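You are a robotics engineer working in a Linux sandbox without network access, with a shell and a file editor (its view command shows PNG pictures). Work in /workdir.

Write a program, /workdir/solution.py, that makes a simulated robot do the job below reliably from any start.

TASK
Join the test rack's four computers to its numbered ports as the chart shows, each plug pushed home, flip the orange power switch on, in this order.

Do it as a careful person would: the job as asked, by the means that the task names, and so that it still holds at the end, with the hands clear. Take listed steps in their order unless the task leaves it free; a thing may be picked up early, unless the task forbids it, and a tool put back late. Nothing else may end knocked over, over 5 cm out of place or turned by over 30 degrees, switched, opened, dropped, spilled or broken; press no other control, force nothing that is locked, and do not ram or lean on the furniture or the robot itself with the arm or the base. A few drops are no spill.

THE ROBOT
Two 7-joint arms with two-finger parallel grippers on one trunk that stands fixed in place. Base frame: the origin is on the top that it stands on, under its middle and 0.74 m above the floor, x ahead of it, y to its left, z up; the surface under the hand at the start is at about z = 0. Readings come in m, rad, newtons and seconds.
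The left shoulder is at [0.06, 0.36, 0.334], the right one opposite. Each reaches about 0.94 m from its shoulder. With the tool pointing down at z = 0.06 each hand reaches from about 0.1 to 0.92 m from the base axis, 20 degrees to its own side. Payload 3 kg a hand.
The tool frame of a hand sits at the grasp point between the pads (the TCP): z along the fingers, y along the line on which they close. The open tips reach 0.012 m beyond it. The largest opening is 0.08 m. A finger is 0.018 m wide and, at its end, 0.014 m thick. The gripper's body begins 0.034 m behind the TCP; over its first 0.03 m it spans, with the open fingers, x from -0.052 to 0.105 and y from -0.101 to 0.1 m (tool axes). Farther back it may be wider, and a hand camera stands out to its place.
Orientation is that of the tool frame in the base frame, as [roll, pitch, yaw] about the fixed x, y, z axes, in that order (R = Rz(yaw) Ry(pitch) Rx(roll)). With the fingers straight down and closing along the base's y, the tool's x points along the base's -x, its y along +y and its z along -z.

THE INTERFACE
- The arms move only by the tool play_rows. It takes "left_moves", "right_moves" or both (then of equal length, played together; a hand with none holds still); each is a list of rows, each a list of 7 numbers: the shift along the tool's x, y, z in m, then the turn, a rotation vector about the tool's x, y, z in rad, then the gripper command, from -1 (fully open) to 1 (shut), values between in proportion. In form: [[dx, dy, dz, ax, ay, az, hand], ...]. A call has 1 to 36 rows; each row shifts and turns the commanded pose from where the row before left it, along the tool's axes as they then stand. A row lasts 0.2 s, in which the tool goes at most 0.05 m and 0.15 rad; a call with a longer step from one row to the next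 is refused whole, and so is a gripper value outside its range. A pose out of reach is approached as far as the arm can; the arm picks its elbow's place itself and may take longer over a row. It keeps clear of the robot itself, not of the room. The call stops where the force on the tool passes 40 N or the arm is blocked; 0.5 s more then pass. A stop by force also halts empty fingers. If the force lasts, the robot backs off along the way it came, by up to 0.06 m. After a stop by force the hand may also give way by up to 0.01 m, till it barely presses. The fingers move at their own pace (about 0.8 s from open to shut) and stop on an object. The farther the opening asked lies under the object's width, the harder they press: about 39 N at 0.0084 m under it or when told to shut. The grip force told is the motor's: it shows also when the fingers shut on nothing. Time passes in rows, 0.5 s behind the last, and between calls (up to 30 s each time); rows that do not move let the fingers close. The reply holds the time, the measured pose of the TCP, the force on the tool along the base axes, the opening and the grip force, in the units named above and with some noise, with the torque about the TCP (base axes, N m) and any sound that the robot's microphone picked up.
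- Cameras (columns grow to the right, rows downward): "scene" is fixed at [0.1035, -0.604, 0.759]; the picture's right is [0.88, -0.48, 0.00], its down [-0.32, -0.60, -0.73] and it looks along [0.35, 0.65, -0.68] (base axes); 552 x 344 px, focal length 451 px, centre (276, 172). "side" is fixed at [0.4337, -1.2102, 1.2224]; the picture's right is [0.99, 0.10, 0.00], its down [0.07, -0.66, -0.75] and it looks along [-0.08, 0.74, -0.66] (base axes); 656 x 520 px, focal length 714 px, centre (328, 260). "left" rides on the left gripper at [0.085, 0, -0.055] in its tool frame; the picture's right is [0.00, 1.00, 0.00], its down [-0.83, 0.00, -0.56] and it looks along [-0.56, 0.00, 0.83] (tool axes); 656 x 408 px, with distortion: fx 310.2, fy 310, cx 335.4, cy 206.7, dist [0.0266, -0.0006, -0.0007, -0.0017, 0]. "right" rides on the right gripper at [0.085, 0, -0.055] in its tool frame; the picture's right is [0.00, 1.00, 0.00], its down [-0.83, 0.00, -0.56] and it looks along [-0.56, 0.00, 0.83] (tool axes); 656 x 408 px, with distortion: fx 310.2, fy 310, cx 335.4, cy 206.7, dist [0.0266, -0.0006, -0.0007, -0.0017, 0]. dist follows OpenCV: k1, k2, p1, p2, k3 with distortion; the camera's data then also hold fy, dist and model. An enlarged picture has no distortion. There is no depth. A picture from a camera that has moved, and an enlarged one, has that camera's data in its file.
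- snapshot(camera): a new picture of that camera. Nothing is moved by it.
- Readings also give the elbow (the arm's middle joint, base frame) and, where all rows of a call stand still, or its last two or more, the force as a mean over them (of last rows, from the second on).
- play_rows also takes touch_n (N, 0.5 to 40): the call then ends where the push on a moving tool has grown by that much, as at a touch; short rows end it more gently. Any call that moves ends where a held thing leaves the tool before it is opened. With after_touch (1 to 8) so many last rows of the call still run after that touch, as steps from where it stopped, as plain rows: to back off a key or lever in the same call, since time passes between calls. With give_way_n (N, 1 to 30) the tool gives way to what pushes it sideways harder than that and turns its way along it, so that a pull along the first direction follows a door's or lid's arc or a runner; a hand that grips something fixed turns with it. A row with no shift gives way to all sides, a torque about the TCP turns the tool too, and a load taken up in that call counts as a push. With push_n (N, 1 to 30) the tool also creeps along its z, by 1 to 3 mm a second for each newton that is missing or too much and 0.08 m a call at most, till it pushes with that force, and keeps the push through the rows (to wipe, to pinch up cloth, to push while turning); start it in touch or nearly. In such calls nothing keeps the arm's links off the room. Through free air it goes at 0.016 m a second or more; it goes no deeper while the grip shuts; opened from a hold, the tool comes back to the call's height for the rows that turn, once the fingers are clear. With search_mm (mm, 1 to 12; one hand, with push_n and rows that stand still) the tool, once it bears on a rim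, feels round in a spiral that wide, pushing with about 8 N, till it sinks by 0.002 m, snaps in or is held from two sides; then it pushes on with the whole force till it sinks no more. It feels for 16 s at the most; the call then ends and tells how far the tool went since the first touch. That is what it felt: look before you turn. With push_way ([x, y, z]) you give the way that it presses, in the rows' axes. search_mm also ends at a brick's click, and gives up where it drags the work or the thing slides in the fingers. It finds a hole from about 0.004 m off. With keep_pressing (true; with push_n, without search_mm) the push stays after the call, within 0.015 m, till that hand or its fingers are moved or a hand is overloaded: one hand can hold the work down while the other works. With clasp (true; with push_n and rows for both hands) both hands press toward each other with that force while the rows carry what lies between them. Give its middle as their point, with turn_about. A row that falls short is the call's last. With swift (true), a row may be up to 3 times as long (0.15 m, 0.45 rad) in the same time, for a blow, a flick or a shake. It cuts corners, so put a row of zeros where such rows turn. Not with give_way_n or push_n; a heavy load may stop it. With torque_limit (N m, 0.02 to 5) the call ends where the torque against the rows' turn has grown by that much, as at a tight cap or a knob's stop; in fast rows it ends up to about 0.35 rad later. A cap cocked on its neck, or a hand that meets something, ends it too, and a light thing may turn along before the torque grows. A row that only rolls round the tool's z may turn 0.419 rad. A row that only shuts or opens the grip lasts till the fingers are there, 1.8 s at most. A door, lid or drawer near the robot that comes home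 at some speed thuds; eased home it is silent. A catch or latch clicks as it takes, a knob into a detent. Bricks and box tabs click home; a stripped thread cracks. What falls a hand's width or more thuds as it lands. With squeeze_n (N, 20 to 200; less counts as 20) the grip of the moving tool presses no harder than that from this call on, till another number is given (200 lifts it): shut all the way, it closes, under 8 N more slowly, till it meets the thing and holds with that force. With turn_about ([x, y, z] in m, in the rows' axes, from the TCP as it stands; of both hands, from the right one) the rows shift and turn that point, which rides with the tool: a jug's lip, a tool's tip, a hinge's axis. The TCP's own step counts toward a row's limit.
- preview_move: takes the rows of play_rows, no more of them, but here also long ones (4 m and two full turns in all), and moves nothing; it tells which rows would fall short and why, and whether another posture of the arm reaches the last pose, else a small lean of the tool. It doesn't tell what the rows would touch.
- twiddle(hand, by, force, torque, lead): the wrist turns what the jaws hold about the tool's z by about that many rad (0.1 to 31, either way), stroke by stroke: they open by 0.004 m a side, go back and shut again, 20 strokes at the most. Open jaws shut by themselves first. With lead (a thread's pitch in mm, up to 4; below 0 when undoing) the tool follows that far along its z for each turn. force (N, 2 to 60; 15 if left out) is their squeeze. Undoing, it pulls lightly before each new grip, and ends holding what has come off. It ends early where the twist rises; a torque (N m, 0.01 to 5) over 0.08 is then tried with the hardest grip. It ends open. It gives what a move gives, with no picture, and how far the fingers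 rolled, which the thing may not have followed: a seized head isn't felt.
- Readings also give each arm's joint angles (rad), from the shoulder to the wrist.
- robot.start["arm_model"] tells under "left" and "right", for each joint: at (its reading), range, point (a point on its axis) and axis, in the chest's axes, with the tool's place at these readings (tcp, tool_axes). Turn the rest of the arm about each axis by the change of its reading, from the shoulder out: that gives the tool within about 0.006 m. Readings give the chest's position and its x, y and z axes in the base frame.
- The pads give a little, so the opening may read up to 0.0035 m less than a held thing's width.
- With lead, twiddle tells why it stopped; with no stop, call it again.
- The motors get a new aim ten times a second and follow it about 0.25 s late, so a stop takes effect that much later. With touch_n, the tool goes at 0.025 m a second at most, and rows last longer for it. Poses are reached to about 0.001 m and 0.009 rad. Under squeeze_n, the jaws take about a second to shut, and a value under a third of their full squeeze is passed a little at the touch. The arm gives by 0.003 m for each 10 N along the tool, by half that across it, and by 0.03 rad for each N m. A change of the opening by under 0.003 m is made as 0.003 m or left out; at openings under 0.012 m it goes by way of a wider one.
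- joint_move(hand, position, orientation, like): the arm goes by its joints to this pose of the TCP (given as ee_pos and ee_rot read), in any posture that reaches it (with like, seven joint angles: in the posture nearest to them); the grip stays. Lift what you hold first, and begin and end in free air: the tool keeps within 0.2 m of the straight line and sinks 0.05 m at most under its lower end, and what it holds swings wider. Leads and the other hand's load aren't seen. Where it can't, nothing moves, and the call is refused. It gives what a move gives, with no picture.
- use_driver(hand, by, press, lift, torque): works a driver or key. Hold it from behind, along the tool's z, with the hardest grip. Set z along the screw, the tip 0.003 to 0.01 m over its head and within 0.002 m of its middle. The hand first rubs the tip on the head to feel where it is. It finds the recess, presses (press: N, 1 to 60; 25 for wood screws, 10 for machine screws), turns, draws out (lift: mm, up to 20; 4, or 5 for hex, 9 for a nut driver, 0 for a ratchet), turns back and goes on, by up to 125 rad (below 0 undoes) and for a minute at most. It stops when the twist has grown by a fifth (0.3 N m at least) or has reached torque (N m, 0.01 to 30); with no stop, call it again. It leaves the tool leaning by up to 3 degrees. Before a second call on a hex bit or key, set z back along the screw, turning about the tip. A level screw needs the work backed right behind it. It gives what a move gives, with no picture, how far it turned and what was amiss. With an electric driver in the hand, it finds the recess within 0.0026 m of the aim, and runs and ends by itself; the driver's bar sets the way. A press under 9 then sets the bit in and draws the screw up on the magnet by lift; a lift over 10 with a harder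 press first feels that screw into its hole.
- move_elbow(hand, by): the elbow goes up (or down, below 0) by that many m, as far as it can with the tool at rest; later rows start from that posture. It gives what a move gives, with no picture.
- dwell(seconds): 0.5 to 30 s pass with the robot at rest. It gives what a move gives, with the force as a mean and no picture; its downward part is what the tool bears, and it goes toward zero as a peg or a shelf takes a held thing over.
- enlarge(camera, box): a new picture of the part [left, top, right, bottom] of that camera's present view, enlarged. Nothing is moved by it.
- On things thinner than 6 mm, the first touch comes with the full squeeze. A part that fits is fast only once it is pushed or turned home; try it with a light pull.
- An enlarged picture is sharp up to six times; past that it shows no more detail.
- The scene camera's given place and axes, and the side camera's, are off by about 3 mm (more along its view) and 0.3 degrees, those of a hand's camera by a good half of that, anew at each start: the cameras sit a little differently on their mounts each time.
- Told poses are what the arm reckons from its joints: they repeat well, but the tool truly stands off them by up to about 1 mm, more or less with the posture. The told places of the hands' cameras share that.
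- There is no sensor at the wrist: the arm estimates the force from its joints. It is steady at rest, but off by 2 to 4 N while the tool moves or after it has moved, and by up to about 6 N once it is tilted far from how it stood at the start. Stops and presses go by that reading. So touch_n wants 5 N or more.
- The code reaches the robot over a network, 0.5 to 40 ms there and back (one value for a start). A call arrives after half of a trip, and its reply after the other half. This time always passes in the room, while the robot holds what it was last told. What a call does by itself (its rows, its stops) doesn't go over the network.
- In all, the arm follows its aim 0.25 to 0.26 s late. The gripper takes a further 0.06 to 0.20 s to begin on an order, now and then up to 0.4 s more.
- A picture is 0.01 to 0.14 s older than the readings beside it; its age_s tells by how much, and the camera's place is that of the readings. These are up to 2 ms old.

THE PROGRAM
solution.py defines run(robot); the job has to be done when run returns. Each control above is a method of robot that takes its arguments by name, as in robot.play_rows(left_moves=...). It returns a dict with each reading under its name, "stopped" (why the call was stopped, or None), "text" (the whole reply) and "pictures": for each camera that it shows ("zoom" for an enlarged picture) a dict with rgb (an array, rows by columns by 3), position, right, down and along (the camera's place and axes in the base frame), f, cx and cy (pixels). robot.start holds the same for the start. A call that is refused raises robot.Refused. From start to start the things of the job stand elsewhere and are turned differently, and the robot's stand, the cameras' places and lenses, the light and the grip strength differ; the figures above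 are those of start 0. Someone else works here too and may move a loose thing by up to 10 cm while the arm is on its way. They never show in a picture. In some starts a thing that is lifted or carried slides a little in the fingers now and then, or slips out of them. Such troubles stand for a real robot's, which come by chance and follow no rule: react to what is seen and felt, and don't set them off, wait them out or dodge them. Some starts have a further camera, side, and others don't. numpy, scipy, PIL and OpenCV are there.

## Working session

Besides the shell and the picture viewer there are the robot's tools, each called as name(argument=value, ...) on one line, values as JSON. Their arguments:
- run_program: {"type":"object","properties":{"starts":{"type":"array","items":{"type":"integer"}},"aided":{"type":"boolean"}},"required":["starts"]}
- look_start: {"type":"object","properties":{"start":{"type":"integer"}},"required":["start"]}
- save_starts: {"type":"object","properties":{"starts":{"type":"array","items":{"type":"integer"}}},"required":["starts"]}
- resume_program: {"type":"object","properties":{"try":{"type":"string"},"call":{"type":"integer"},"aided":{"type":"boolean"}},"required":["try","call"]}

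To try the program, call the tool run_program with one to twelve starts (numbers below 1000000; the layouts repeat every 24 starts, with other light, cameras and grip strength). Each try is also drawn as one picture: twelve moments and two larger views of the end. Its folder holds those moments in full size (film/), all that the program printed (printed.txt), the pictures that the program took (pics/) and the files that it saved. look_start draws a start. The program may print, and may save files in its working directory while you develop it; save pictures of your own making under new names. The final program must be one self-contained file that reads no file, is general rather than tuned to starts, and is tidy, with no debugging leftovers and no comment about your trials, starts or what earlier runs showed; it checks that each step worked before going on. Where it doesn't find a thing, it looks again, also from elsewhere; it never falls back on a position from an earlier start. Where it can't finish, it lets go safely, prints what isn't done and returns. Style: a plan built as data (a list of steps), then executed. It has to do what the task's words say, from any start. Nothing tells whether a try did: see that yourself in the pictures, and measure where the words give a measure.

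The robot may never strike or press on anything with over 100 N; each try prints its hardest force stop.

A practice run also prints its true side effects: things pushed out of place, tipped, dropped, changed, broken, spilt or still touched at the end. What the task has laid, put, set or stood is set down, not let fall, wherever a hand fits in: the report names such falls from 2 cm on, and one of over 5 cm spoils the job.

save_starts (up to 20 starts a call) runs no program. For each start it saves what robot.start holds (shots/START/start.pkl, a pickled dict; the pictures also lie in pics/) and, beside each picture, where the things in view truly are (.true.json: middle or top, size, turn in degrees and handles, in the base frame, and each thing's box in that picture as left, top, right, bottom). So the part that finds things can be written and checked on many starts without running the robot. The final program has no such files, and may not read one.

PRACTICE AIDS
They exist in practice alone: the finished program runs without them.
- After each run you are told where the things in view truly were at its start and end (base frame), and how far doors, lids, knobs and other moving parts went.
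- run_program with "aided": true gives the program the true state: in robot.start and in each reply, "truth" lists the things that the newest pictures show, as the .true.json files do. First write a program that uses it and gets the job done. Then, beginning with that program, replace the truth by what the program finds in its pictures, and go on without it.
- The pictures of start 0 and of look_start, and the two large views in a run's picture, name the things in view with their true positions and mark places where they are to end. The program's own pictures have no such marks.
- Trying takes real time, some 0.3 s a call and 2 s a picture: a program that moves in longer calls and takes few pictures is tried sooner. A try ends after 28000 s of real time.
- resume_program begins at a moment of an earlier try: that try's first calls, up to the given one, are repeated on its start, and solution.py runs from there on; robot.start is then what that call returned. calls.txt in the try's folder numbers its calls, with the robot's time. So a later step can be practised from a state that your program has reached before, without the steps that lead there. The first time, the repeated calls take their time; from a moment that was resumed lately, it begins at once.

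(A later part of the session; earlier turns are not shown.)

```bash
cd /workdir && cat src/e_plug.py
```

```text
def plug_points():
    """Points (ahead, left, up) on a plug's coloured part, and ones just off it."""
    ring = np.array([[1, 0], [0.9, 0.9], [0, 1], [-0.9, 0.9], [-1, 0], [-0.9, -0.9], [0, -1], [0.9, -0.9]])
    sections = [(9.3, 6.4, 5.5), (7, 6.5, 5.5), (3, 6.5, 5.5), (-2, 6.5, 5.5), (-7, 6.5, 5.5), (-10.5, 6.4, 5.4),
                (-14, 4.5, 4), (-17, 2.9, 2.9), (-20, 2.5, 2.5), (-23, 2, 2)]
    on = [[ahead, *(point * (wide, high))] for ahead, wide, high in sections for point in ring
          if ahead < 0 or point[1] >= 0]
    off = [[ahead, left, 4] for ahead in (14.5, 16.5, 19, 22) for left in (-5, -2, 2, 5)]
    off += [[ahead, side * left, 0] for ahead, left in ((5, 14), (-5, 14), (-19, 9), (-23, 8)) for side in (1, -1)]
    return np.array(on) * 1e-3, np.array(off) * 1e-3


ON_PLUG, OFF_PLUG = plug_points()


@dataclass(eq=False)
class Plug:
    colour: str
    place: np.ndarray
    heading: float
    score: float = 0.0

    def points(self, ahead, left=0.0):
        ahead, left = np.broadcast_arrays(ahead, left)
        return self.place + np.stack([ahead, left, 0 * ahead], -1) @ turn([0, 0, self.heading]).T

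    def outline(self, cable=0.01):
        ahead = np.arange(NOSE_TIP, PLUG_TAIL - cable, -0.004)
        half = np.interp(ahead, [PLUG_TAIL, TAPER_END, BOOT_REAR], [0.003, 0.004, PLUG_WIDTH / 2])
        return np.vstack([self.points(ahead, half), self.points(ahead, -half)])

    def finger_room(self, ahead=-0.003, opening=0.025, skew=0.0):
        """Points of the table under fingers that stand open round the plug."""
        along, out = np.reshape(np.meshgrid(np.linspace(-1, 1, 5) * FINGER_HALF_WIDTH,
                                            opening / 2 + np.linspace(0, FINGER_THICKNESS, 4)), (2, -1))
        hand = replace(self, place=self.points(ahead), heading=self.heading + skew)
        return np.vstack([hand.points(along, out), hand.points(along, -out)])

    def shifted(self, shift):
        return replace(self, place=self.place + shift)

    def pushed(self, shift):
        """The plug after a push; one from the side swings it at the end of its cable."""
        sideways = shift @ level(self.heading + np.pi / 2)
        if abs(sideways) < 0.6 * np.linalg.norm(shift):
            return self.shifted(shift)
        heading = self.heading + shift @ shift / sideways / SWING_RADIUS
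        return replace(self, place=self.points(-SWING_RADIUS) + SWING_RADIUS * level(heading), heading=heading)

    def touches(self, points, cable=0.0):
        """Whether the plug, or so much of its cable, is at any of these points."""
        return self.distance(points, cable).min() < PLUG_GAP

    def crowds(self, other):
        """Whether either plug lies where the other one, or the fingers round it, have to be."""
        return any(first.touches(np.vstack([second.outline(), second.finger_room()]))
                   for first, second in ((self, other), (other, self)))

    def overlaps(self, other):
        return np.mean(self.distance(other.points(np.linspace(TAPER_END, BOOT_FRONT, 10))) < 0.002) > 0.25

    def distance(self, points, cable=0.0):
        ahead, left, _ = ((points - self.place) @ turn([0, 0, self.heading])).T
        half = np.interp(ahead, [TAPER_END, BOOT_REAR], [0.004, PLUG_WIDTH / 2])
        return np.maximum(np.maximum(ahead - NOSE_TIP, PLUG_TAIL - cable - ahead), abs(left) - half)


class Sight:
    """What a picture tells about the leads."""

    def __init__(self, view):
        self.view, self.colours = view, colour_maps(view.rgb)
        self.any_lead = np.maximum.reduce(list(self.colours.values()))

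    def cover(self, points):
        return self.view.sample(self.any_lead, points)

    def likeness(self, colour, places, axes):
        """How well a plug of that colour fits the picture at each pose; other leads may cross it."""
        own = self.colours[colour]
        on, off = [self.view.pixels(places[:, None] + points @ np.swapaxes(axes, -1, -2))
                   for points in (ON_PLUG, OFF_PLUG)]
        return (0.4 * sample(own, on) + 0.6 * sample(self.any_lead, on)).mean(1) - 0.6 * sample(own, off).mean(1)

    def fit(self, plug):
        """The best fitting level pose near a plug's."""
        grid = np.stack(np.meshgrid(*[np.linspace(-1, 1, 5)] * 3), -1).reshape(-1, 3)
        for reach in (0.003, 0.0015, 0.0007):
            places, headings = plug.place + reach * grid * [1, 1, 0], plug.heading + 50 * reach * grid[:, 2]
            scores = self.likeness(plug.colour, places, Rotation.from_rotvec(np.outer(headings, UP)).as_matrix())
            best = scores.argmax()
            plug = Plug(plug.colour, places[best], wrapped(headings[best]), scores[best])
        return plug

    def guesses(self, colour, places):
        """Distinct poses at these places that a plug of that colour may have."""
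        headings, found = np.linspace(-np.pi, np.pi, 36, endpoint=False), []
        scores = np.array([self.likeness(colour, places, turn(heading * UP)[None]) for heading in headings])
        while len(found) < 10 and scores.max() > 0.5:
            row, column = np.unravel_index(scores.argmax(), scores.shape)
            found.append(self.fit(Plug(colour, places[column], headings[row])))
            scores[np.outer(abs(wrapped(headings - headings[row])) < 0.8,
                            np.linalg.norm(places - places[column], axis=1) < 0.009)] = 0
        return found

    def plugs(self, rack, seated):
        """The loose plugs on the table in front of the rack; seated maps jacks to colours."""
        table = rack.point(np.arange(-0.38, 0, 0.001)[:, None], np.arange(-0.3, 0.3, 0.001), PLUG_HEIGHT / 2)
        thickness = cv2.distanceTransform((self.cover(table) > 0.4).astype(np.uint8), cv2.DIST_L2, 5)
        table, thick, found = table[::3, ::3], thickness[::3, ::3] > 3.5, []
        for colour, own in self.colours.items():
            places = table[thick & (self.view.sample(own, table) > 0.3)]
            jacks = [jack for jack in seated if seated[jack] == colour]
            for jack in jacks:
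                boot = rack.jack(jack) - 0.018 * rack.inward
                places = places[np.linalg.norm(self.view.on_plane(boot - self.view.place, table[0, 0], UP) - places,
                                               axis=1) > 0.022]
            guesses = self.guesses(colour, places) if len(places) else []
            groups = [group for count in range(3 - len(jacks)) for group in combinations(guesses, count)
                      if not any(first.overlaps(second) for first, second in combinations(group, 2))]
            found += max(groups, key=lambda group: sum(plug.score - 0.62 for plug in group))
        return found

    def standing_out(self, colour, rack, jack):
        """How far the plug in a jack is from being home; None if there is none."""
        shifts = np.arange(-0.004, 0.016, 0.0005)
        places = rack.point(SEATED_DEPTH - NOSE_TIP - shifts, JACK_SIDEWAYS[jack], JACK_HEIGHT)
        scores = cv2.GaussianBlur(self.likeness(colour, places, rack.axes[None]), (0, 0), 1)
        return shifts[scores.argmax()] if scores.max() > 0.6 else None


def spot_contacts(view, near):
    """Middle of a held plug's eight gold contacts and their length in pixels; or None."""
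    red, _, blue = cv2.split(cv2.GaussianBlur(view.rgb.astype(np.float32), (0, 0), 0.8))
    pitch = CONTACT_PITCH * view.focal[0] / ((near - view.place) @ view.axes[2])
    stripes = np.gradient(red - blue, axis=1)
    half = np.array([9, 16]) * pitch
    (left, top), (right, bottom) = np.maximum(0, view.pixels(near) + [-half, half]).astype(int)
    window = np.clip(stripes[top:bottom, left:right], -12, 12)
    columns, rows = np.meshgrid(*[np.arange(-int(reach * pitch), int(reach * pitch) + 1) for reach in (5, 2.2)])
    if np.any(np.less(window.shape, np.add(columns.shape, 3))):
        return None
    length = abs(np.diff(view.pixels([near, near + CONTACT_LENGTH * level(0)])[:, 1]))

    def match(spacing, slope):
        across, down = columns / spacing, rows - slope * columns
        pattern = np.sin(2 * np.pi * across) * (abs(across) < 4) * np.clip(length / 2 - abs(down) + 0.5, 0, 1)
        return best_match(cv2.matchTemplate(window, pattern.astype(np.float32), cv2.TM_CCOEFF_NORMED))

    shape = max(product(pitch * np.linspace(0.88, 1.12, 9), (-0.12, 0, 0.12)), key=lambda values: match(*values)[0])
    simplex = shape + np.diag([0.02 * pitch, 0.05, 0])[:, :2]
    spacing, slope = minimize(lambda values: -match(*values)[0], shape, method="Nelder-Mead",
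                              options=dict(initial_simplex=simplex, xatol=0.005, fatol=1e-4)).x
    score, where = match(spacing, slope)
    if score < 0.6 or where is None:
        return None
    middle = where + [left + columns.max(), top + rows.max()]
    across, down = np.meshgrid(np.arange(-4, 4, 0.125) * spacing, np.arange(-4.5 * pitch, 4.5 * pitch, 0.1))
    patch = sample(stripes, middle + np.stack([across, down + slope * across], -1))
    strength = abs(patch @ np.exp(2j * np.pi * across[0] / spacing))
    striped = down[strength > strength.max() / 2, 0]
    middle[1] += striped.mean()
    first, last = [view.ray(middle + side * spacing * np.array([1, slope])) for side in (-0.5, 0.5)]
    return view.place + CONTACT_PITCH / np.linalg.norm(last - first) * view.ray(middle), 0.1 * len(striped)


def held_plug(view, colour, middle, axes):
    """Middle and axes (ahead, left, up) of a held plug, from what they are if it has not slipped; or None."""
    sight, seen = Sight(view), spot_contacts(view, middle + axes @ CONTACTS)
    if seen is None:
        return (middle, axes) if sight.likeness(colour, middle[None], axes[None])[0] > 0.85 else None
    contacts, length = seen
    poses = np.array([axes @ turn([0, pitch, 0]) for pitch in np.linspace(-0.6, 0.6, 121)])
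    lengths = np.ptp([view.pixels(contacts + end * CONTACT_LENGTH * poses[:, :, 0])[:, 1] for end in (-0.5, 0.5)], 0)
    axes = poses[np.argmax(sight.likeness(colour, contacts - poses @ CONTACTS, poses) - 0.05 * abs(lengths - length))]
    expected = middle + axes @ CONTACTS
    if abs(contacts[2] - expected[2]) < 0.002:
        contacts = view.on_plane(contacts - view.place, (contacts + expected) / 2, UP)
    return contacts - axes @ CONTACTS, axes
```

```bash
cd /workdir && cat src/f_room.py
```

```text
class Room:
    """Boxes that the hand has to keep off, as (low corner, high corner) in the rack's axes."""

    def __init__(self, rack, seated=(), known=True):
        self.rack = rack
        boxes = [([-0.003, -0.26, -1], [0.2, 0.26, 0.025]), ([0, -0.25, -1], [0.2, 0.25, RACK_TOP]),
                 ([0.012, -0.11, -1], [0.2, 0.11, SWITCH_TOP]), ([0.14, -1, -1], [1, 1, 0.38]),
                 ([-1, -1, -1], [1, -0.33, 0.055]), ([-1, 0.33, -1], [1, 1, 0.055])]
        for jack in seated:
            sideways = JACK_SIDEWAYS[jack]
            boxes.append(([-0.036, sideways - 0.007, 0.03], [0, sideways + 0.007, JACK_HEIGHT + 0.006]))
        if not known:
            boxes.append(([-1, -1, -1], [1, 1, 0.12]))
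        self.low, self.high = np.swapaxes(boxes, 0, 1)

    def clearance(self, place, axes, opening):
        """Least distance from the hand to the boxes, and from its body to what lies on the table."""
        points = self.rack.local(place + np.vstack([HAND_BODY, finger_points(opening)]) @ axes.T)
        boxes = np.maximum(self.low - points[:, None], points[:, None] - self.high).max(2).min()
        return min(boxes, points[:len(HAND_BODY), 2].min() - PLUG_HEIGHT)


@dataclass
class Grasp:
    """How the hand takes a plug: its turn against the plug's heading, its lean, and the fingers' place."""
    skew: float
    tilt: float
    roll: float
    ahead: float
    opening: float
    camera_ahead: bool

    @property
    def serves_to_plug_in(self):
        """The nose stands free of the fingers, and the camera sees its contacts."""
        return self.ahead < 0.005 and (self.camera_ahead or self.tilt - 30 * self.ahead < 0.36)

    def axes(self, heading, roll=0.0):
        return tool_axes(heading, self.tilt, roll) @ turn(np.pi * self.camera_ahead * UP)

    def pose(self, plug):
        axes = self.axes(plug.heading + self.skew, self.roll)
        tips = (finger_points(self.opening) @ axes.T)[:, 2].min()
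        height = max(0.0165, 0.002 - tips)
        return plug.points(self.ahead) * [1, 1, 0] + height * UP - 0.008 * axes[:, 2] * [1, 1, 0], axes

    def margins(self, plug, others, room):
        """How far the fingers stay from other plugs, and the hand from the room."""
        fingers = plug.finger_room(self.ahead, self.opening, self.skew)
        return (min((other.distance(fingers).min() for other in others if other is not plug), default=1.0),
                room.clearance(*self.pose(plug), self.opening))

    def penalty(self, plug, others, room):
        """Grows for a leaning or turned hand and for fingers near other plugs; infinite if it cannot be."""
        gap, clear = self.margins(plug, others, room)
        if gap < 0.002 or clear < 0.003:
            return np.inf
        return (16 * self.skew ** 2 + 4 * (self.tilt - 0.1) ** 2 + 4 * abs(self.roll) + 0.7 * self.camera_ahead
                + 100 * abs(self.ahead + 0.003) + 100 * max(0, 0.025 - self.opening)
                + 300 * max(0, PLUG_GAP - gap) + 200 * max(0, 0.006 - clear))


GRASPS = [Grasp(skew, tilt, roll, ahead, opening + 0.02 * abs(skew), camera_ahead)
          for skew in (0, 0.2, -0.2, 0.4, -0.4) for tilt in (0.05, 0.25, 0.45) for roll in (0, 0.12, -0.12)
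          for ahead in (-0.003, -0.007, 0.001, 0.009, 0.02) for opening in (0.025, 0.021)
          for camera_ahead in (False, True) if ahead < 0.005 or (abs(skew) < 0.3 and tilt < 0.3)]


def possible_grasps(plug, plugs, room):
    """(penalty, grasp) of all grasps for which there is room, the best first."""
    near = [other for other in plugs if np.linalg.norm(other.place - plug.place) < 0.07]
    rated = [(grasp.penalty(plug, near, room), grasp) for grasp in GRASPS]
    return sorted((item for item in rated if item[0] < np.inf), key=lambda item: item[0])


def least_penalty(plug, plugs, room):
    return min((penalty for penalty, _ in possible_grasps(plug, plugs, room)), default=np.inf)


def within_reach(plug, rack):
    depth, sideways, _ = rack.local(plug.place)
    return WORK_DEPTHS[0] < depth < WORK_DEPTHS[1] and abs(sideways) < 0.22


def free_places(plug, plugs, rack, keep_clear, cover, other_end):
    """The plug at places to which it could be carried, the best first; cover tells where leads lie."""
    rated = []
    for ahead, left in product(np.arange(-0.06, 0.15, 0.008), np.arange(-0.12, 0.125, 0.008)):
        moved = replace(plug, place=plug.points(ahead, left))
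        if (within_reach(moved, rack) and not moved.touches(keep_clear, 0.11)
                and np.linalg.norm(moved.place - other_end) < LEAD_SPAN
                and not any(moved.crowds(other) for other in plugs
                            if other is not plug and np.linalg.norm(other.place - moved.place) < 0.07)):
            outline = moved.outline()
            crossed = np.mean(cover(outline) * (plug.distance(outline) > PLUG_GAP))
            rated.append((np.hypot(ahead, left) + max(0, -ahead) + crossed, moved))
    return [moved for _, moved in sorted(rated, key=lambda item: item[0])]


@dataclass
class Stroke:
    """The shut fingers are set down behind a plug, or on it where they do not fit, and drawn back."""
    cost: float
    first: tuple
    last: tuple
    on_top: bool = False
    swept: object = None
    blockers: tuple = ()


def edge_pose(point, height, heading, tilt):
    """Pose of the shut hand whose fingers' lowest edge lies over that point."""
    axes = tool_axes(heading, tilt)
    return np.r_[point[:2], height] - axes @ [FINGER_HALF_WIDTH, 0, FINGER_TIP], axes


def tips_are_free(edge, heading, plugs, travel=0.0):
    """Whether the shut fingers keep off those plugs, as they stand with their edge there and are drawn back."""
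    ahead, left = np.meshgrid(np.arange(2 * FINGER_HALF_WIDTH, -travel - 0.001, -0.003),
                              np.linspace(-1, 1, 7) * FINGER_THICKNESS)
    tips = edge + ahead[..., None] * level(heading) + left[..., None] * level(heading + np.pi / 2)
    return all(plug.distance(tips).min() > 0.002 for plug in plugs)


def raking_strokes(plug, plugs, room):
    """The strokes that bring a plug within the hand's reach."""
    others = [other for other in plugs if other is not plug]
    for heading in room.rack.heading + 0.2 * np.arange(-15, 16):
        frame, ahead = turn([0, 0, heading]), level(heading)
        length = next((length for length in np.arange(0.018, 0.15, 0.003)
                       if within_reach(plug.pushed(-length * ahead), room.rack)), None)
        if length is None:
            continue
        way = [plug.pushed(-part * ahead) for part in np.linspace(0.008, length, 12)]
        swept = np.vstack([moved.outline(0.06) for moved in way] + [way[-1].finger_room()])
        blockers = tuple(other for other in others if other.touches(swept, 0.1))
        for lane in (0, 0.009, -0.009):
            middle = plug.points(-0.002) + lane * frame[:, 1]
            outline = (plug.outline() - middle) @ frame
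            behind = outline[abs(outline[:, 1]) < FINGER_THICKNESS + 0.002, 0].max()
            for lack, tilt in product((0, 0.0015, 0.003, 0.005, 0.008, 0.011, 0.014), (0.1, 0.3, 0.5)):
                edge = middle + (behind + 0.004 + 0.005 * tilt - lack) * ahead
                first = edge_pose(edge, HOOK_HEIGHT, heading, tilt)
                if (lack < 0.004 or tilt > 0.2) and room.clearance(*first, 0) > 0.002 and tips_are_free(edge, heading, others):
                    last = edge_pose(middle + (min(behind, 0.009) - length) * ahead, 0.005, heading,
                                     max(0.1, tilt - 7 * length))
                    cost = (20 * length + 4 * np.cos(heading - plug.heading) ** 2 + 20 * abs(lane) + 300 * lack
                            + 0.5 * len(blockers) + (heading - room.rack.heading) ** 2)
                    yield Stroke(cost, first, last, lack > 0.002, swept, blockers)
                    break


def parting_strokes(plug, plugs, room):
    """The strokes that push a plug back by its nose, out from beside its neighbours."""
    others, travel = [other for other in plugs if other is not plug], 0.045
    for lane, camera_ahead in product((0, 0.011, -0.011, 0.016, -0.016), (False, True)):
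        edges = plug.points([NOSE_TIP + 0.005, NOSE_TIP + 0.005 - travel], lane)
        poses = [edge_pose(edge, 0.005, plug.heading, 0.05) for edge in edges]
        first, last = [(place, axes @ turn(np.pi * camera_ahead * UP)) for place, axes in poses]
        if (tips_are_free(edges[0], plug.heading, others, travel)
                and min(room.clearance(*pose, 0) for pose in (first, last)) > 0.002):
            yield Stroke(50 * abs(lane), first, last)
```

```bash
cd /workdir && cat src/g_job.py
```

```text
class Job:
    """What is known of the bench, and the steps that work on it."""

    def __init__(self, robot):
        readings = dict(robot.start)
        self.arms = [Arm(robot, readings, side) for side in ("right", "left")]
        self.arm, self.rack, self.sight = self.arms[0], None, None
        self.wiring, self.seated = {}, {}
        self.set_down_at = None
        self.failures = 0

    @property
    def room(self):
        if self.rack is None:
            return Room(Rack(np.array([0.38, 0.0, 0.0]), 0.0), known=False)
        return Room(self.rack, self.seated)

    def use(self, arm):
        if arm is not self.arm:
            self.park()
            self.arm = arm

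    def park(self, arm=None):
        arm = arm or self.arm
        arm.travel(np.array([0.45, 0.36 * arm.linkage.sign, 0.5]), tool_axes(0), self.room)

    def get_ready(self):
        """Draw both hands back from whatever stands ahead."""
        for arm in self.arms:
            arm.line(np.r_[0.44, arm.place[1:]], step=0.04)
        self.park(self.arms[1])

    # Looking

    def locate_rack(self):
        """Search for the rack, then measure it from both sides and from the middle."""
        arm, self.rack = self.arm, None
        for sideways in (0.05, 0.15, -0.05, 0.25):
            arm.travel(np.array([0.29, sideways, 0.17]), tool_axes(0, 0.25), self.room)
            view = arm.look()
            self.rack = find_rack(view)
            if self.rack:
                break
        else:
            raise Trouble("the rack's jacks are not to be seen")
        shots = [((arm.place, arm.axes), self.rack.spot_jacks(view))]
        for depth, sideways, height in ((-0.1, 0.14, 0.125), (-0.1, -0.14, 0.125), (-0.14, 0, 0.2)):
            self.face_rack(depth, sideways, height)
            shots.append(((arm.place, arm.axes), self.rack.spot_jacks(arm.look())))
        self.rack = fit_rack(self.rack, arm.camera, shots)

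    def face_rack(self, depth, sideways, height):
        self.arm.set_opening(0.08)
        self.arm.travel(self.rack.point(depth, sideways, height), tool_axes(self.rack.heading, 0.25), self.room)

    def read_wiring(self):
        """Read the rack's labels and find them at the ends of the chart's lines; list short links first."""
        arm, rack, labels = self.arm, self.rack, []
        self.face_rack(-0.125, 0, 0.17 + 0.01 * self.failures)
        for jacks in (COMPUTER_JACKS[:2], PORT_JACKS, COMPUTER_JACKS[2:]):
            view = arm.look_closer(rack.point(0, JACK_SIDEWAYS[list(jacks)].mean(), 0.058), 240)
            labels += [rack_label(view, rack, jack) for jack in jacks]
        sideways, height = ((-0.04, 0.45), (-0.12, 0.47), (0.04, 0.47), (-0.04, 0.5))[self.failures % 4]
        arm.travel(rack.point(-0.055, sideways, height), tool_axes(rack.heading, 0.35), self.room)
        wiring = read_chart(arm.look(), rack, labels)
        self.wiring = dict(sorted(wiring.items(), key=lambda lead: np.ptp(JACK_SIDEWAYS[list(lead[1])])))

    def loose_plugs(self, colours):
        """Look down on the table, from several places if need be, till the loose plugs of those colours show."""
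        wanted = sum(2 - list(self.seated.values()).count(colour) for colour in colours)
        best = (-1, None, [])
        for depth, sideways in np.roll([(-0.1, 0), (-0.13, -0.1), (-0.13, 0.1), (-0.06, 0)], -self.failures, 0):
            self.arm.travel(self.rack.point(depth, sideways, 0.27), tool_axes(self.rack.heading, -0.42), self.room)
            self.arm.set_opening(0.08)
            sight = Sight(self.arm.look())
            plugs = sight.plugs(self.rack, self.seated)
            best = max(best, (sum(plug.colour in colours for plug in plugs), sight, plugs), key=lambda item: item[0])
            if best[0] >= wanted:
                break
        _, self.sight, plugs = best
        return sorted(plugs, key=lambda plug: -self.rack.local(plug.place)[0])

    # Moving loose plugs

    def make_room(self):
        """Draw away the plugs that lie so near the rack that the hand cannot take them."""
        for count in range(24):
            plugs = self.loose_plugs(self.wiring)
            near = [plug for plug in plugs if least_penalty(plug, [], self.room) > 0.45]
            if not near:
                return
            if not any(self.shift(plug, plugs, waiting=plugs if count > 14 else ()) for plug in near):
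                raise Trouble(f"the fingers cannot get at a {near[0].colour} plug")

    def shift(self, plug, plugs, keep_clear=NOWHERE, waiting=()):
        """Move a plug toward a free place off those points, or first one in its way; tells whether any was moved."""
        if least_penalty(plug, plugs, self.room) < 1 and self.carry(plug, plugs, keep_clear):
            return True
        if least_penalty(plug, [], self.room) < 0.45:
            bunch = [other for other in plugs if other is not plug and other.crowds(plug)]
            if (any(self.carry(member, plugs, keep_clear) for member in (plug, *bunch))
                    or bunch and self.rake([stroke for member in (plug, *bunch)
                                            for stroke in parting_strokes(member, plugs, self.room)])):
                return True
            if waiting:
                return False

        def clear_way(stroke):
            return any(self.shift(other, plugs, np.vstack([keep_clear, stroke.swept]), (*waiting, plug))
                       for other in stroke.blockers if other not in waiting)

        return self.rake(raking_strokes(plug, plugs, self.room), clear_way)

    def rake(self, strokes, clear_way=lambda stroke: False):
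        """Make the easiest of those strokes, unless its way is cleared instead; tells whether there was one."""
        ways = [(*self.easiest(stroke.first, stroke.last, stroke.cost), stroke)
                for stroke in sorted(strokes, key=lambda stroke: stroke.cost)[:8]]
        cost, arm, postures, stroke = min(ways, key=lambda way: way[0], default=[np.inf] * 4)
        if cost < np.inf and not clear_way(stroke):
            self.use(arm)
            self.draw_back(stroke, postures[0])
        return cost < np.inf

    def easiest(self, first, last, penalty):
        """(cost, arm, postures) of the easiest way from one pose to another."""
        ways = []
        for arm in self.arms:
            cost, postures = arm.linkage.chain(first, last)
            ways.append((cost + penalty + 2 * (arm.side == "left") + 0.5 * (arm is not self.arm), arm, postures))
        return min(ways, key=lambda way: way[0])

    def draw_back(self, stroke, posture):
        arm, (first, axes), (last, last_axes) = self.arm, stroke.first, stroke.last
        back = (last - first) * [1, 1, 0] / np.linalg.norm((last - first)[:2])
        arm.set_opening(0)
        arm.travel(raised(first + 0.02 * back), axes, self.room, like=posture)
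        arm.line(first + 0.014 * UP, step=0.012)
        if arm.line(first, step=0.002, touch_n=6)["stopped"] and arm.place[2] > first[2] + 0.002:
            if not stroke.on_top:
                raise Trouble("something is in the fingers' way")
            arm.line(arm.aim - 0.002 * UP)
            last, last_axes = arm.aim + 0.024 * back, axes
        arm.line(last, last_axes, step=0.005, touch_n=15)
        arm.line(arm.aim - 0.004 * back + 0.004 * UP)
        arm.line(raised(arm.aim))

    def carry(self, plug, plugs, keep_clear):
        """Carry a plug to a free place, if the hand can take it; tells whether it did."""
        if not possible_grasps(plug, plugs, self.room):
            return False
        ends = [other.place for other in plugs if other.colour == plug.colour and other is not plug]
        ends += [self.rack.jack(jack) for jack in self.wiring[plug.colour]]
        leads = list(self.wiring)
        loops = [self.rack.loop_area(self.wiring[colour]) for colour in leads[:leads.index(plug.colour)]]
        for avoided, limit in ((np.vstack([keep_clear, *loops]), 4), (keep_clear, 4), (keep_clear, 12)):
            places = free_places(plug, plugs, self.rack, avoided, self.sight.cover, ends[0])
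            for shift in [moved.place - plug.place for moved in places[:40:8]]:
                cost, *way = self.best_way(plug, plugs, lambda grasp: grasp.pose(plug.shifted(shift)))
                if cost < limit:
                    self.take(plug, *way)
                    self.set_down_at = self.set_down_at[0] + shift, self.set_down_at[1]
                    self.let_go()
                    return True
        return False

    def best_way(self, plug, plugs, goal):
        """(cost, arm, postures, grasp) of the easiest way to take a plug to the pose that goal gives for a grasp."""
        best, tried = (np.inf, None, None, None), set()
        for penalty, grasp in possible_grasps(plug, plugs, self.room):
            kind, last = (grasp.skew, grasp.tilt, grasp.roll, grasp.camera_ahead), goal(grasp)
            if penalty + 0.8 < best[0] and kind not in tried and last is not None:
                tried.add(kind)
                best = min(best, (*self.easiest(grasp.pose(plug), last, penalty), grasp), key=lambda way: way[0])
        return best

    def take(self, plug, arm, postures, grasp):
        """Look at a plug from close above, grip it by its sides and lift it."""
        self.use(arm)
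        place, axes = grasp.pose(plug)
        arm.set_opening(grasp.opening)
        arm.travel(raised(place), axes, self.room, like=postures[0])
        plugs = Sight(arm.look()).plugs(self.rack, self.seated)
        seen = next((other for other in plugs if other.colour == plug.colour
                     and np.linalg.norm(other.place - plug.place) < 0.008
                     and abs(wrapped(other.heading - plug.heading)) < 0.3), None)
        if seen is None or min(grasp.margins(seen, [other for other in plugs if other.score > 0.85], self.room)) < 0:
            raise Trouble(f"the {plug.colour} plug does not lie as it was seen")
        place, axes = grasp.pose(seen)
        arm.line(place + 0.03 * UP, axes, step=0.012)
        arm.line(place + 0.014 * UP, step=0.008)
        if arm.line(place, step=0.003, touch_n=7)["stopped"] and arm.place[2] > place[2] + 0.003:
            raise Trouble(f"something is in the fingers' way at the {plug.colour} plug")
        self.set_down_at = arm.place, axes
        arm.set_opening(0)
        arm.line(raised(place), step=0.012)
        if not (0.012 if grasp.ahead < 0.015 else 0.009) < arm.opening < 0.0148:
            raise Trouble(f"the {plug.colour} plug is not held by its sides")

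    def let_go(self):
        """Set a held plug down on its place, and lift the hand."""
        arm = self.arm
        if self.set_down_at is not None and arm.opening > 0.002:
            place, axes = self.set_down_at
            arm.line(raised(arm.aim), step=0.01)
            arm.travel(raised(place), axes, self.room, slack=0.015)
            arm.line(place + 0.022 * UP, step=0.012)
            arm.line(place, step=0.003, touch_n=6)
            arm.set_opening(arm.opening + 0.008)
        self.set_down_at = None
        if arm.place[2] < CARRY_HEIGHT - 0.003:
            arm.line(raised(arm.aim), step=0.01)

    # Plugging in

    def hand_at(self, jack, grasp, depth, height):
        return self.rack.point(depth, JACK_SIDEWAYS[jack], height), grasp.axes(self.rack.heading)

    def choose_plug(self, colour, jack):
        """The plug for a jack, all loose plugs and the way to bring it there; moves what hinders that."""
        def goal(grasp):
            return self.hand_at(jack, grasp, -0.015, 0.058) if grasp.serves_to_plug_in else None

        closing = colour in self.seated.values()
        stuck = self.failures >= 2 and self.failures % 2 == 0
        for count in range(8):
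            plugs = self.loose_plugs([colour])
            own = [plug for plug in plugs if plug.colour == colour]
            if not own:
                raise Trouble(f"no loose {colour} plug is to be seen")
            loop = self.rack.loop_area(self.wiring[colour])
            under = [plug for plug in plugs if plug not in own and plug.touches(loop)
                     and least_penalty(plug, plugs, self.room) < 1]
            if closing and count < 4 and any(self.carry(plug, plugs, loop) for plug in under):
                continue
            ways = [(self.best_way(plug, plugs, goal), 3 * number, plug) for number, plug in enumerate(own)]
            way, _, plug = min(ways, key=lambda item: item[0][0] + item[1])
            if way[0] < np.inf and not stuck:
                return plug, plugs, way[1:]
            if not any(self.shift(plug, plugs, plug.outline()) for plug in own):
                break
            stuck = False
        raise Trouble(f"the hand cannot take a {colour} plug")

    def plug_in(self, colour, jack):
        plug, plugs, (arm, postures, grasp) = self.choose_plug(colour, jack)
        self.take(plug, arm, postures, grasp)
        above_plug = self.set_down_at[0][2] - PLUG_HEIGHT / 2
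        arm.travel(*self.hand_at(jack, grasp, -STAND_OFF, CARRY_HEIGHT), self.room, slack=0.015, like=postures[1])
        arm.line(*self.hand_at(jack, grasp, -STAND_OFF, JACK_HEIGHT + above_plug))
        arm.rest()
        middle = arm.place + (0.008 * np.sin(grasp.tilt) - grasp.ahead) * self.rack.inward - above_plug * UP
        held = held_plug(arm.look_closer(middle, 300), colour, middle, self.rack.axes)
        if held is None or arm.opening < 0.011:
            raise Trouble(f"the {colour} plug has slipped")
        self.insert(colour, jack, *held)

    def insert(self, colour, jack, middle, plug_axes):
        """Line the held plug up with the jack, bring it in and push it home."""
        arm, rack = self.arm, self.rack
        nose = arm.axes.T @ (middle + NOSE_TIP * plug_axes[:, 0] - arm.place)
        error = turn_between(plug_axes, rack.axes)
        for share in np.linspace(1, 0, 11):
            axes = turn(share * error) @ arm.axes
            place = rack.jack(jack) - axes @ nose
            if ((1 - share) * np.linalg.norm(error) < 0.06
                    and Room(rack).clearance(place + SEATED_DEPTH * rack.inward, axes, PLUG_WIDTH) > 0):
                break
        else:
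            raise Trouble(f"the {colour} plug sits badly in the fingers")
        arm.line(place - 0.02 * rack.inward, axes, step=0.01)
        arm.line(place - 0.005 * rack.inward, step=0.008)
        arm.latched = False
        arm.line(place + 0.004 * rack.inward, step=0.002, touch_n=7)
        self.push_home(colour, jack, nose)

    def push_home(self, colour, jack, nose):
        """Push, harder and rocking if need be, till the latch snaps; then let go, or else draw the plug out."""
        arm, rack = self.arm, self.rack
        inward = (arm.axes.T @ rack.inward).tolist()

        def depth():
            return rack.local(arm.place + arm.axes @ nose)[0]

        arm.rest(3, push_n=22, search_mm=4, push_way=inward)
        if not arm.latched:
            arm.rest(3, push_n=30, search_mm=5, push_way=inward)
        for axis, step in ((rack.left, 0.02), (UP, 0.01)):
            if not arm.latched and depth() > 0.003:
                spin = step * arm.axes.T @ axis
                arm.play([[0, 0, 0, *(sign * spin).tolist(), arm.grip] for sign in [-1] * 4 + [1] * 8 + [-1] * 4],
                         push_n=24, push_way=inward, turn_about=nose.tolist())
                arm.rest(3, push_n=24, search_mm=1, push_way=inward)
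        if arm.latched and depth() > SEATED_DEPTH / 2:
            self.seated[jack], self.set_down_at = colour, None
            self.release()
            return
        for _ in range(3):
            if depth() > -0.01:
                arm.line(arm.aim - (depth() + 0.02) * rack.inward, step=0.002)
        if depth() > -0.01:
            self.set_down_at = None
            self.release()
        raise Trouble(f"the {colour} plug did not go home")

    def release(self):
        """Open round a plug that sits in its jack, and leave it upward."""
        arm = self.arm
        arm.set_opening(0.018)
        arm.line(arm.aim + 0.022 * UP, step=0.008)
        arm.line(arm.aim - 0.025 * self.rack.inward + 0.005 * UP)

    def check_plugs(self):
        """See that every plug is home; push in again or plug in anew those that are not."""
        arm, rack, amiss = self.arm, self.rack, []
        self.face_rack(-0.11, 0, 0.19)
        colours = {jack: colour for colour, jacks in self.wiring.items() for jack in jacks}
        for jacks in (COMPUTER_JACKS[:2], PORT_JACKS, COMPUTER_JACKS[2:]):
            sight = Sight(arm.look_closer(rack.point(-0.015, JACK_SIDEWAYS[list(jacks)].mean(), JACK_HEIGHT), 240))
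            amiss += [(jack, out) for jack in jacks if jack in colours
                      and ((out := sight.standing_out(colours[jack], rack, jack)) is None or out > 0.003)]
        for jack, _ in amiss:
            self.seated.pop(jack, None)
        if amiss:
            raise Trouble("a plug is not home")

    # The switch

    def spot_switch(self):
        """Depth and sideways place of the orange knob on the rack's top."""
        rack, size, scale = self.rack, (500, 160), 5e-4
        self.arm.travel(rack.point(-0.04, 0, 0.24), tool_axes(rack.heading, -0.1), self.room)
        self.arm.set_opening(0.08)
        view, middle = self.arm.look(), rack.point(0.04, 0, SWITCH_TOP - 0.005)
        top = view.flatten(view.rgb.astype(np.float32), middle, -rack.left, -rack.inward, size, scale)
        hue, saturation, _ = cv2.split(cv2.cvtColor(cv2.GaussianBlur(top, (0, 0), 2), cv2.COLOR_RGB2HSV))
        knob = np.argwhere((abs(hue - 26) < 14) & (saturation > 0.5))
        if len(knob) < 200:
            raise Trouble("the orange switch is not to be seen")
        row, column = (np.median(knob, 0) - np.array(size[::-1]) / 2) * scale
        return rack.local(middle - column * rack.left - row * rack.inward)[:2]

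    def switch_on(self):
        """Slide the orange switch over with the shut fingers, and see that it has gone over."""
        arm, rack = self.arm, self.rack
        depth, sideways = self.spot_switch()
        if depth < SWITCH_MIDWAY:
            arm.set_opening(0)
            arm.travel(rack.point(depth - 0.026, sideways, 0.135), tool_axes(rack.heading), self.room)
            arm.line(rack.point(depth - 0.024, sideways, RACK_TOP + 0.0155), step=0.008, touch_n=8)
            arm.line(arm.aim + 0.029 * rack.inward, step=0.003, touch_n=12)
            arm.line(arm.aim - 0.006 * rack.inward + 0.04 * UP)
            if self.spot_switch()[0] < SWITCH_MIDWAY:
                raise Trouble("the switch has not gone over")


@dataclass
class Step:
    name: str
    action: callable
    arguments: tuple = ()


def preparation(job):
    return [Step("get ready", job.get_ready), Step("locate the rack", job.locate_rack),
            Step("read the chart", job.read_wiring)]


def patching(job):
    """All computers' ends first: a lead with a loose end stays out to the side, off the other plugs."""
    return [Step("make room", job.make_room),
            *[Step(f"plug the {colour} lead into its {end}", job.plug_in, (colour, jacks[number]))
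              for number, end in enumerate(("computer", "port")) for colour, jacks in job.wiring.items()],
            Step("check the plugs", job.check_plugs), Step("switch on", job.switch_on)]


def attempt(job, step):
    """Do one step, trying again after trouble; tells whether it was done."""
    for job.failures in range(ATTEMPTS):
        try:
            step.action(*step.arguments)
            return True
        except Trouble as trouble:
            print(f"{step.name}: {trouble}")
        try:
            job.let_go()
        except Trouble as trouble:
            print(f"letting go: {trouble}")
    return False


def execute(job, steps):
    """Do the steps in turn; returns those that are left undone."""
    for number, step in enumerate(steps):
        if not attempt(job, step):
            return steps[number:]
    return []


def run(robot):
    job = Job(robot)
    undone = execute(job, preparation(job)) or execute(job, patching(job))
    undone += execute(job, [Step("move the hand clear", job.park)])
    if undone:
        print("Not done:", "; ".join(step.name for step in undone))
```

resume_program(try="018_start0", call=272, aided=true)

```text
start 0: the program ran to its end; ended at 436 s after 19 calls; force stops 0; side effects: none; picture: runs/019_start0/film.png
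truly, at the start (base frame, m): red patch lead middle [0.223, 0.264, 0.003]; red plug middle [0.197, 0.14, 0.006], turned 176.0 degrees; red plug middle [0.24, 0.135, 0.006], turned 179.0 degrees; yellow patch lead middle [0.282, 0.273, 0.004]; yellow plug middle [0.336, 0.154, 0.006], turned -146.0 degrees; yellow plug middle [0.37, 0.183, 0.006], turned -150.0 degrees; green patch lead middle [0.185, -0.142, 0.003]; green plug middle [0.184, -0.013, 0.006], turned -9.0 degrees; green plug middle [0.227, -0.021, 0.006], turned -9.0 degrees; blue patch lead middle [0.27, -0.153, 0.003]; blue plug middle [0.297, -0.027, 0.006], turned -22.0 degrees; blue plug middle [0.338, -0.044, 0.006], turned -22.0 degrees; orange power switch middle [0.436, -0.021, 0.089], slid to 0.0 (shut 0.0, open 0.016); patch chart middle [0.644, -0.033, 0.187], turned -91.0 degrees; air station hood middle [0.325, -0.32, 0.032], turned -90.0 degrees; scrap tray middle [0.44, -0.412, 0.011], turned -90.0 degrees
truly, at the end (base frame, m): red patch lead middle [0.237, 0.286, 0.018]; red plug middle [0.167, 0.137, 0.006], turned 169.0 degrees; red plug middle [0.404, 0.281, 0.048], turned -90.0 degrees; yellow patch lead middle [0.299, 0.262, 0.022]; yellow plug middle [0.283, 0.133, 0.007], turned 108.0 degrees; yellow plug middle [0.404, 0.211, 0.048], turned -90.0 degrees; green patch lead middle [0.238, -0.163, 0.014]; green plug middle [0.184, -0.013, 0.006], turned -1.0 degrees; green plug middle [0.404, -0.151, 0.049], turned -90.0 degrees; blue patch lead middle [0.267, -0.115, 0.014]; blue plug middle [0.269, 0.022, 0.006], turned -18.0 degrees; blue plug middle [0.404, -0.081, 0.048], turned -90.0 degrees; orange power switch middle [0.436, -0.021, 0.089], slid to 0.0 (shut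 0.0, open 0.016); patch chart middle [0.644, -0.033, 0.187], turned -91.0 degrees
truly, parts that move: orange power switch slides from 0 (shut) to 16 (open) mm: 0 at the start, 0 to 0 on the way, 0 at the end
```

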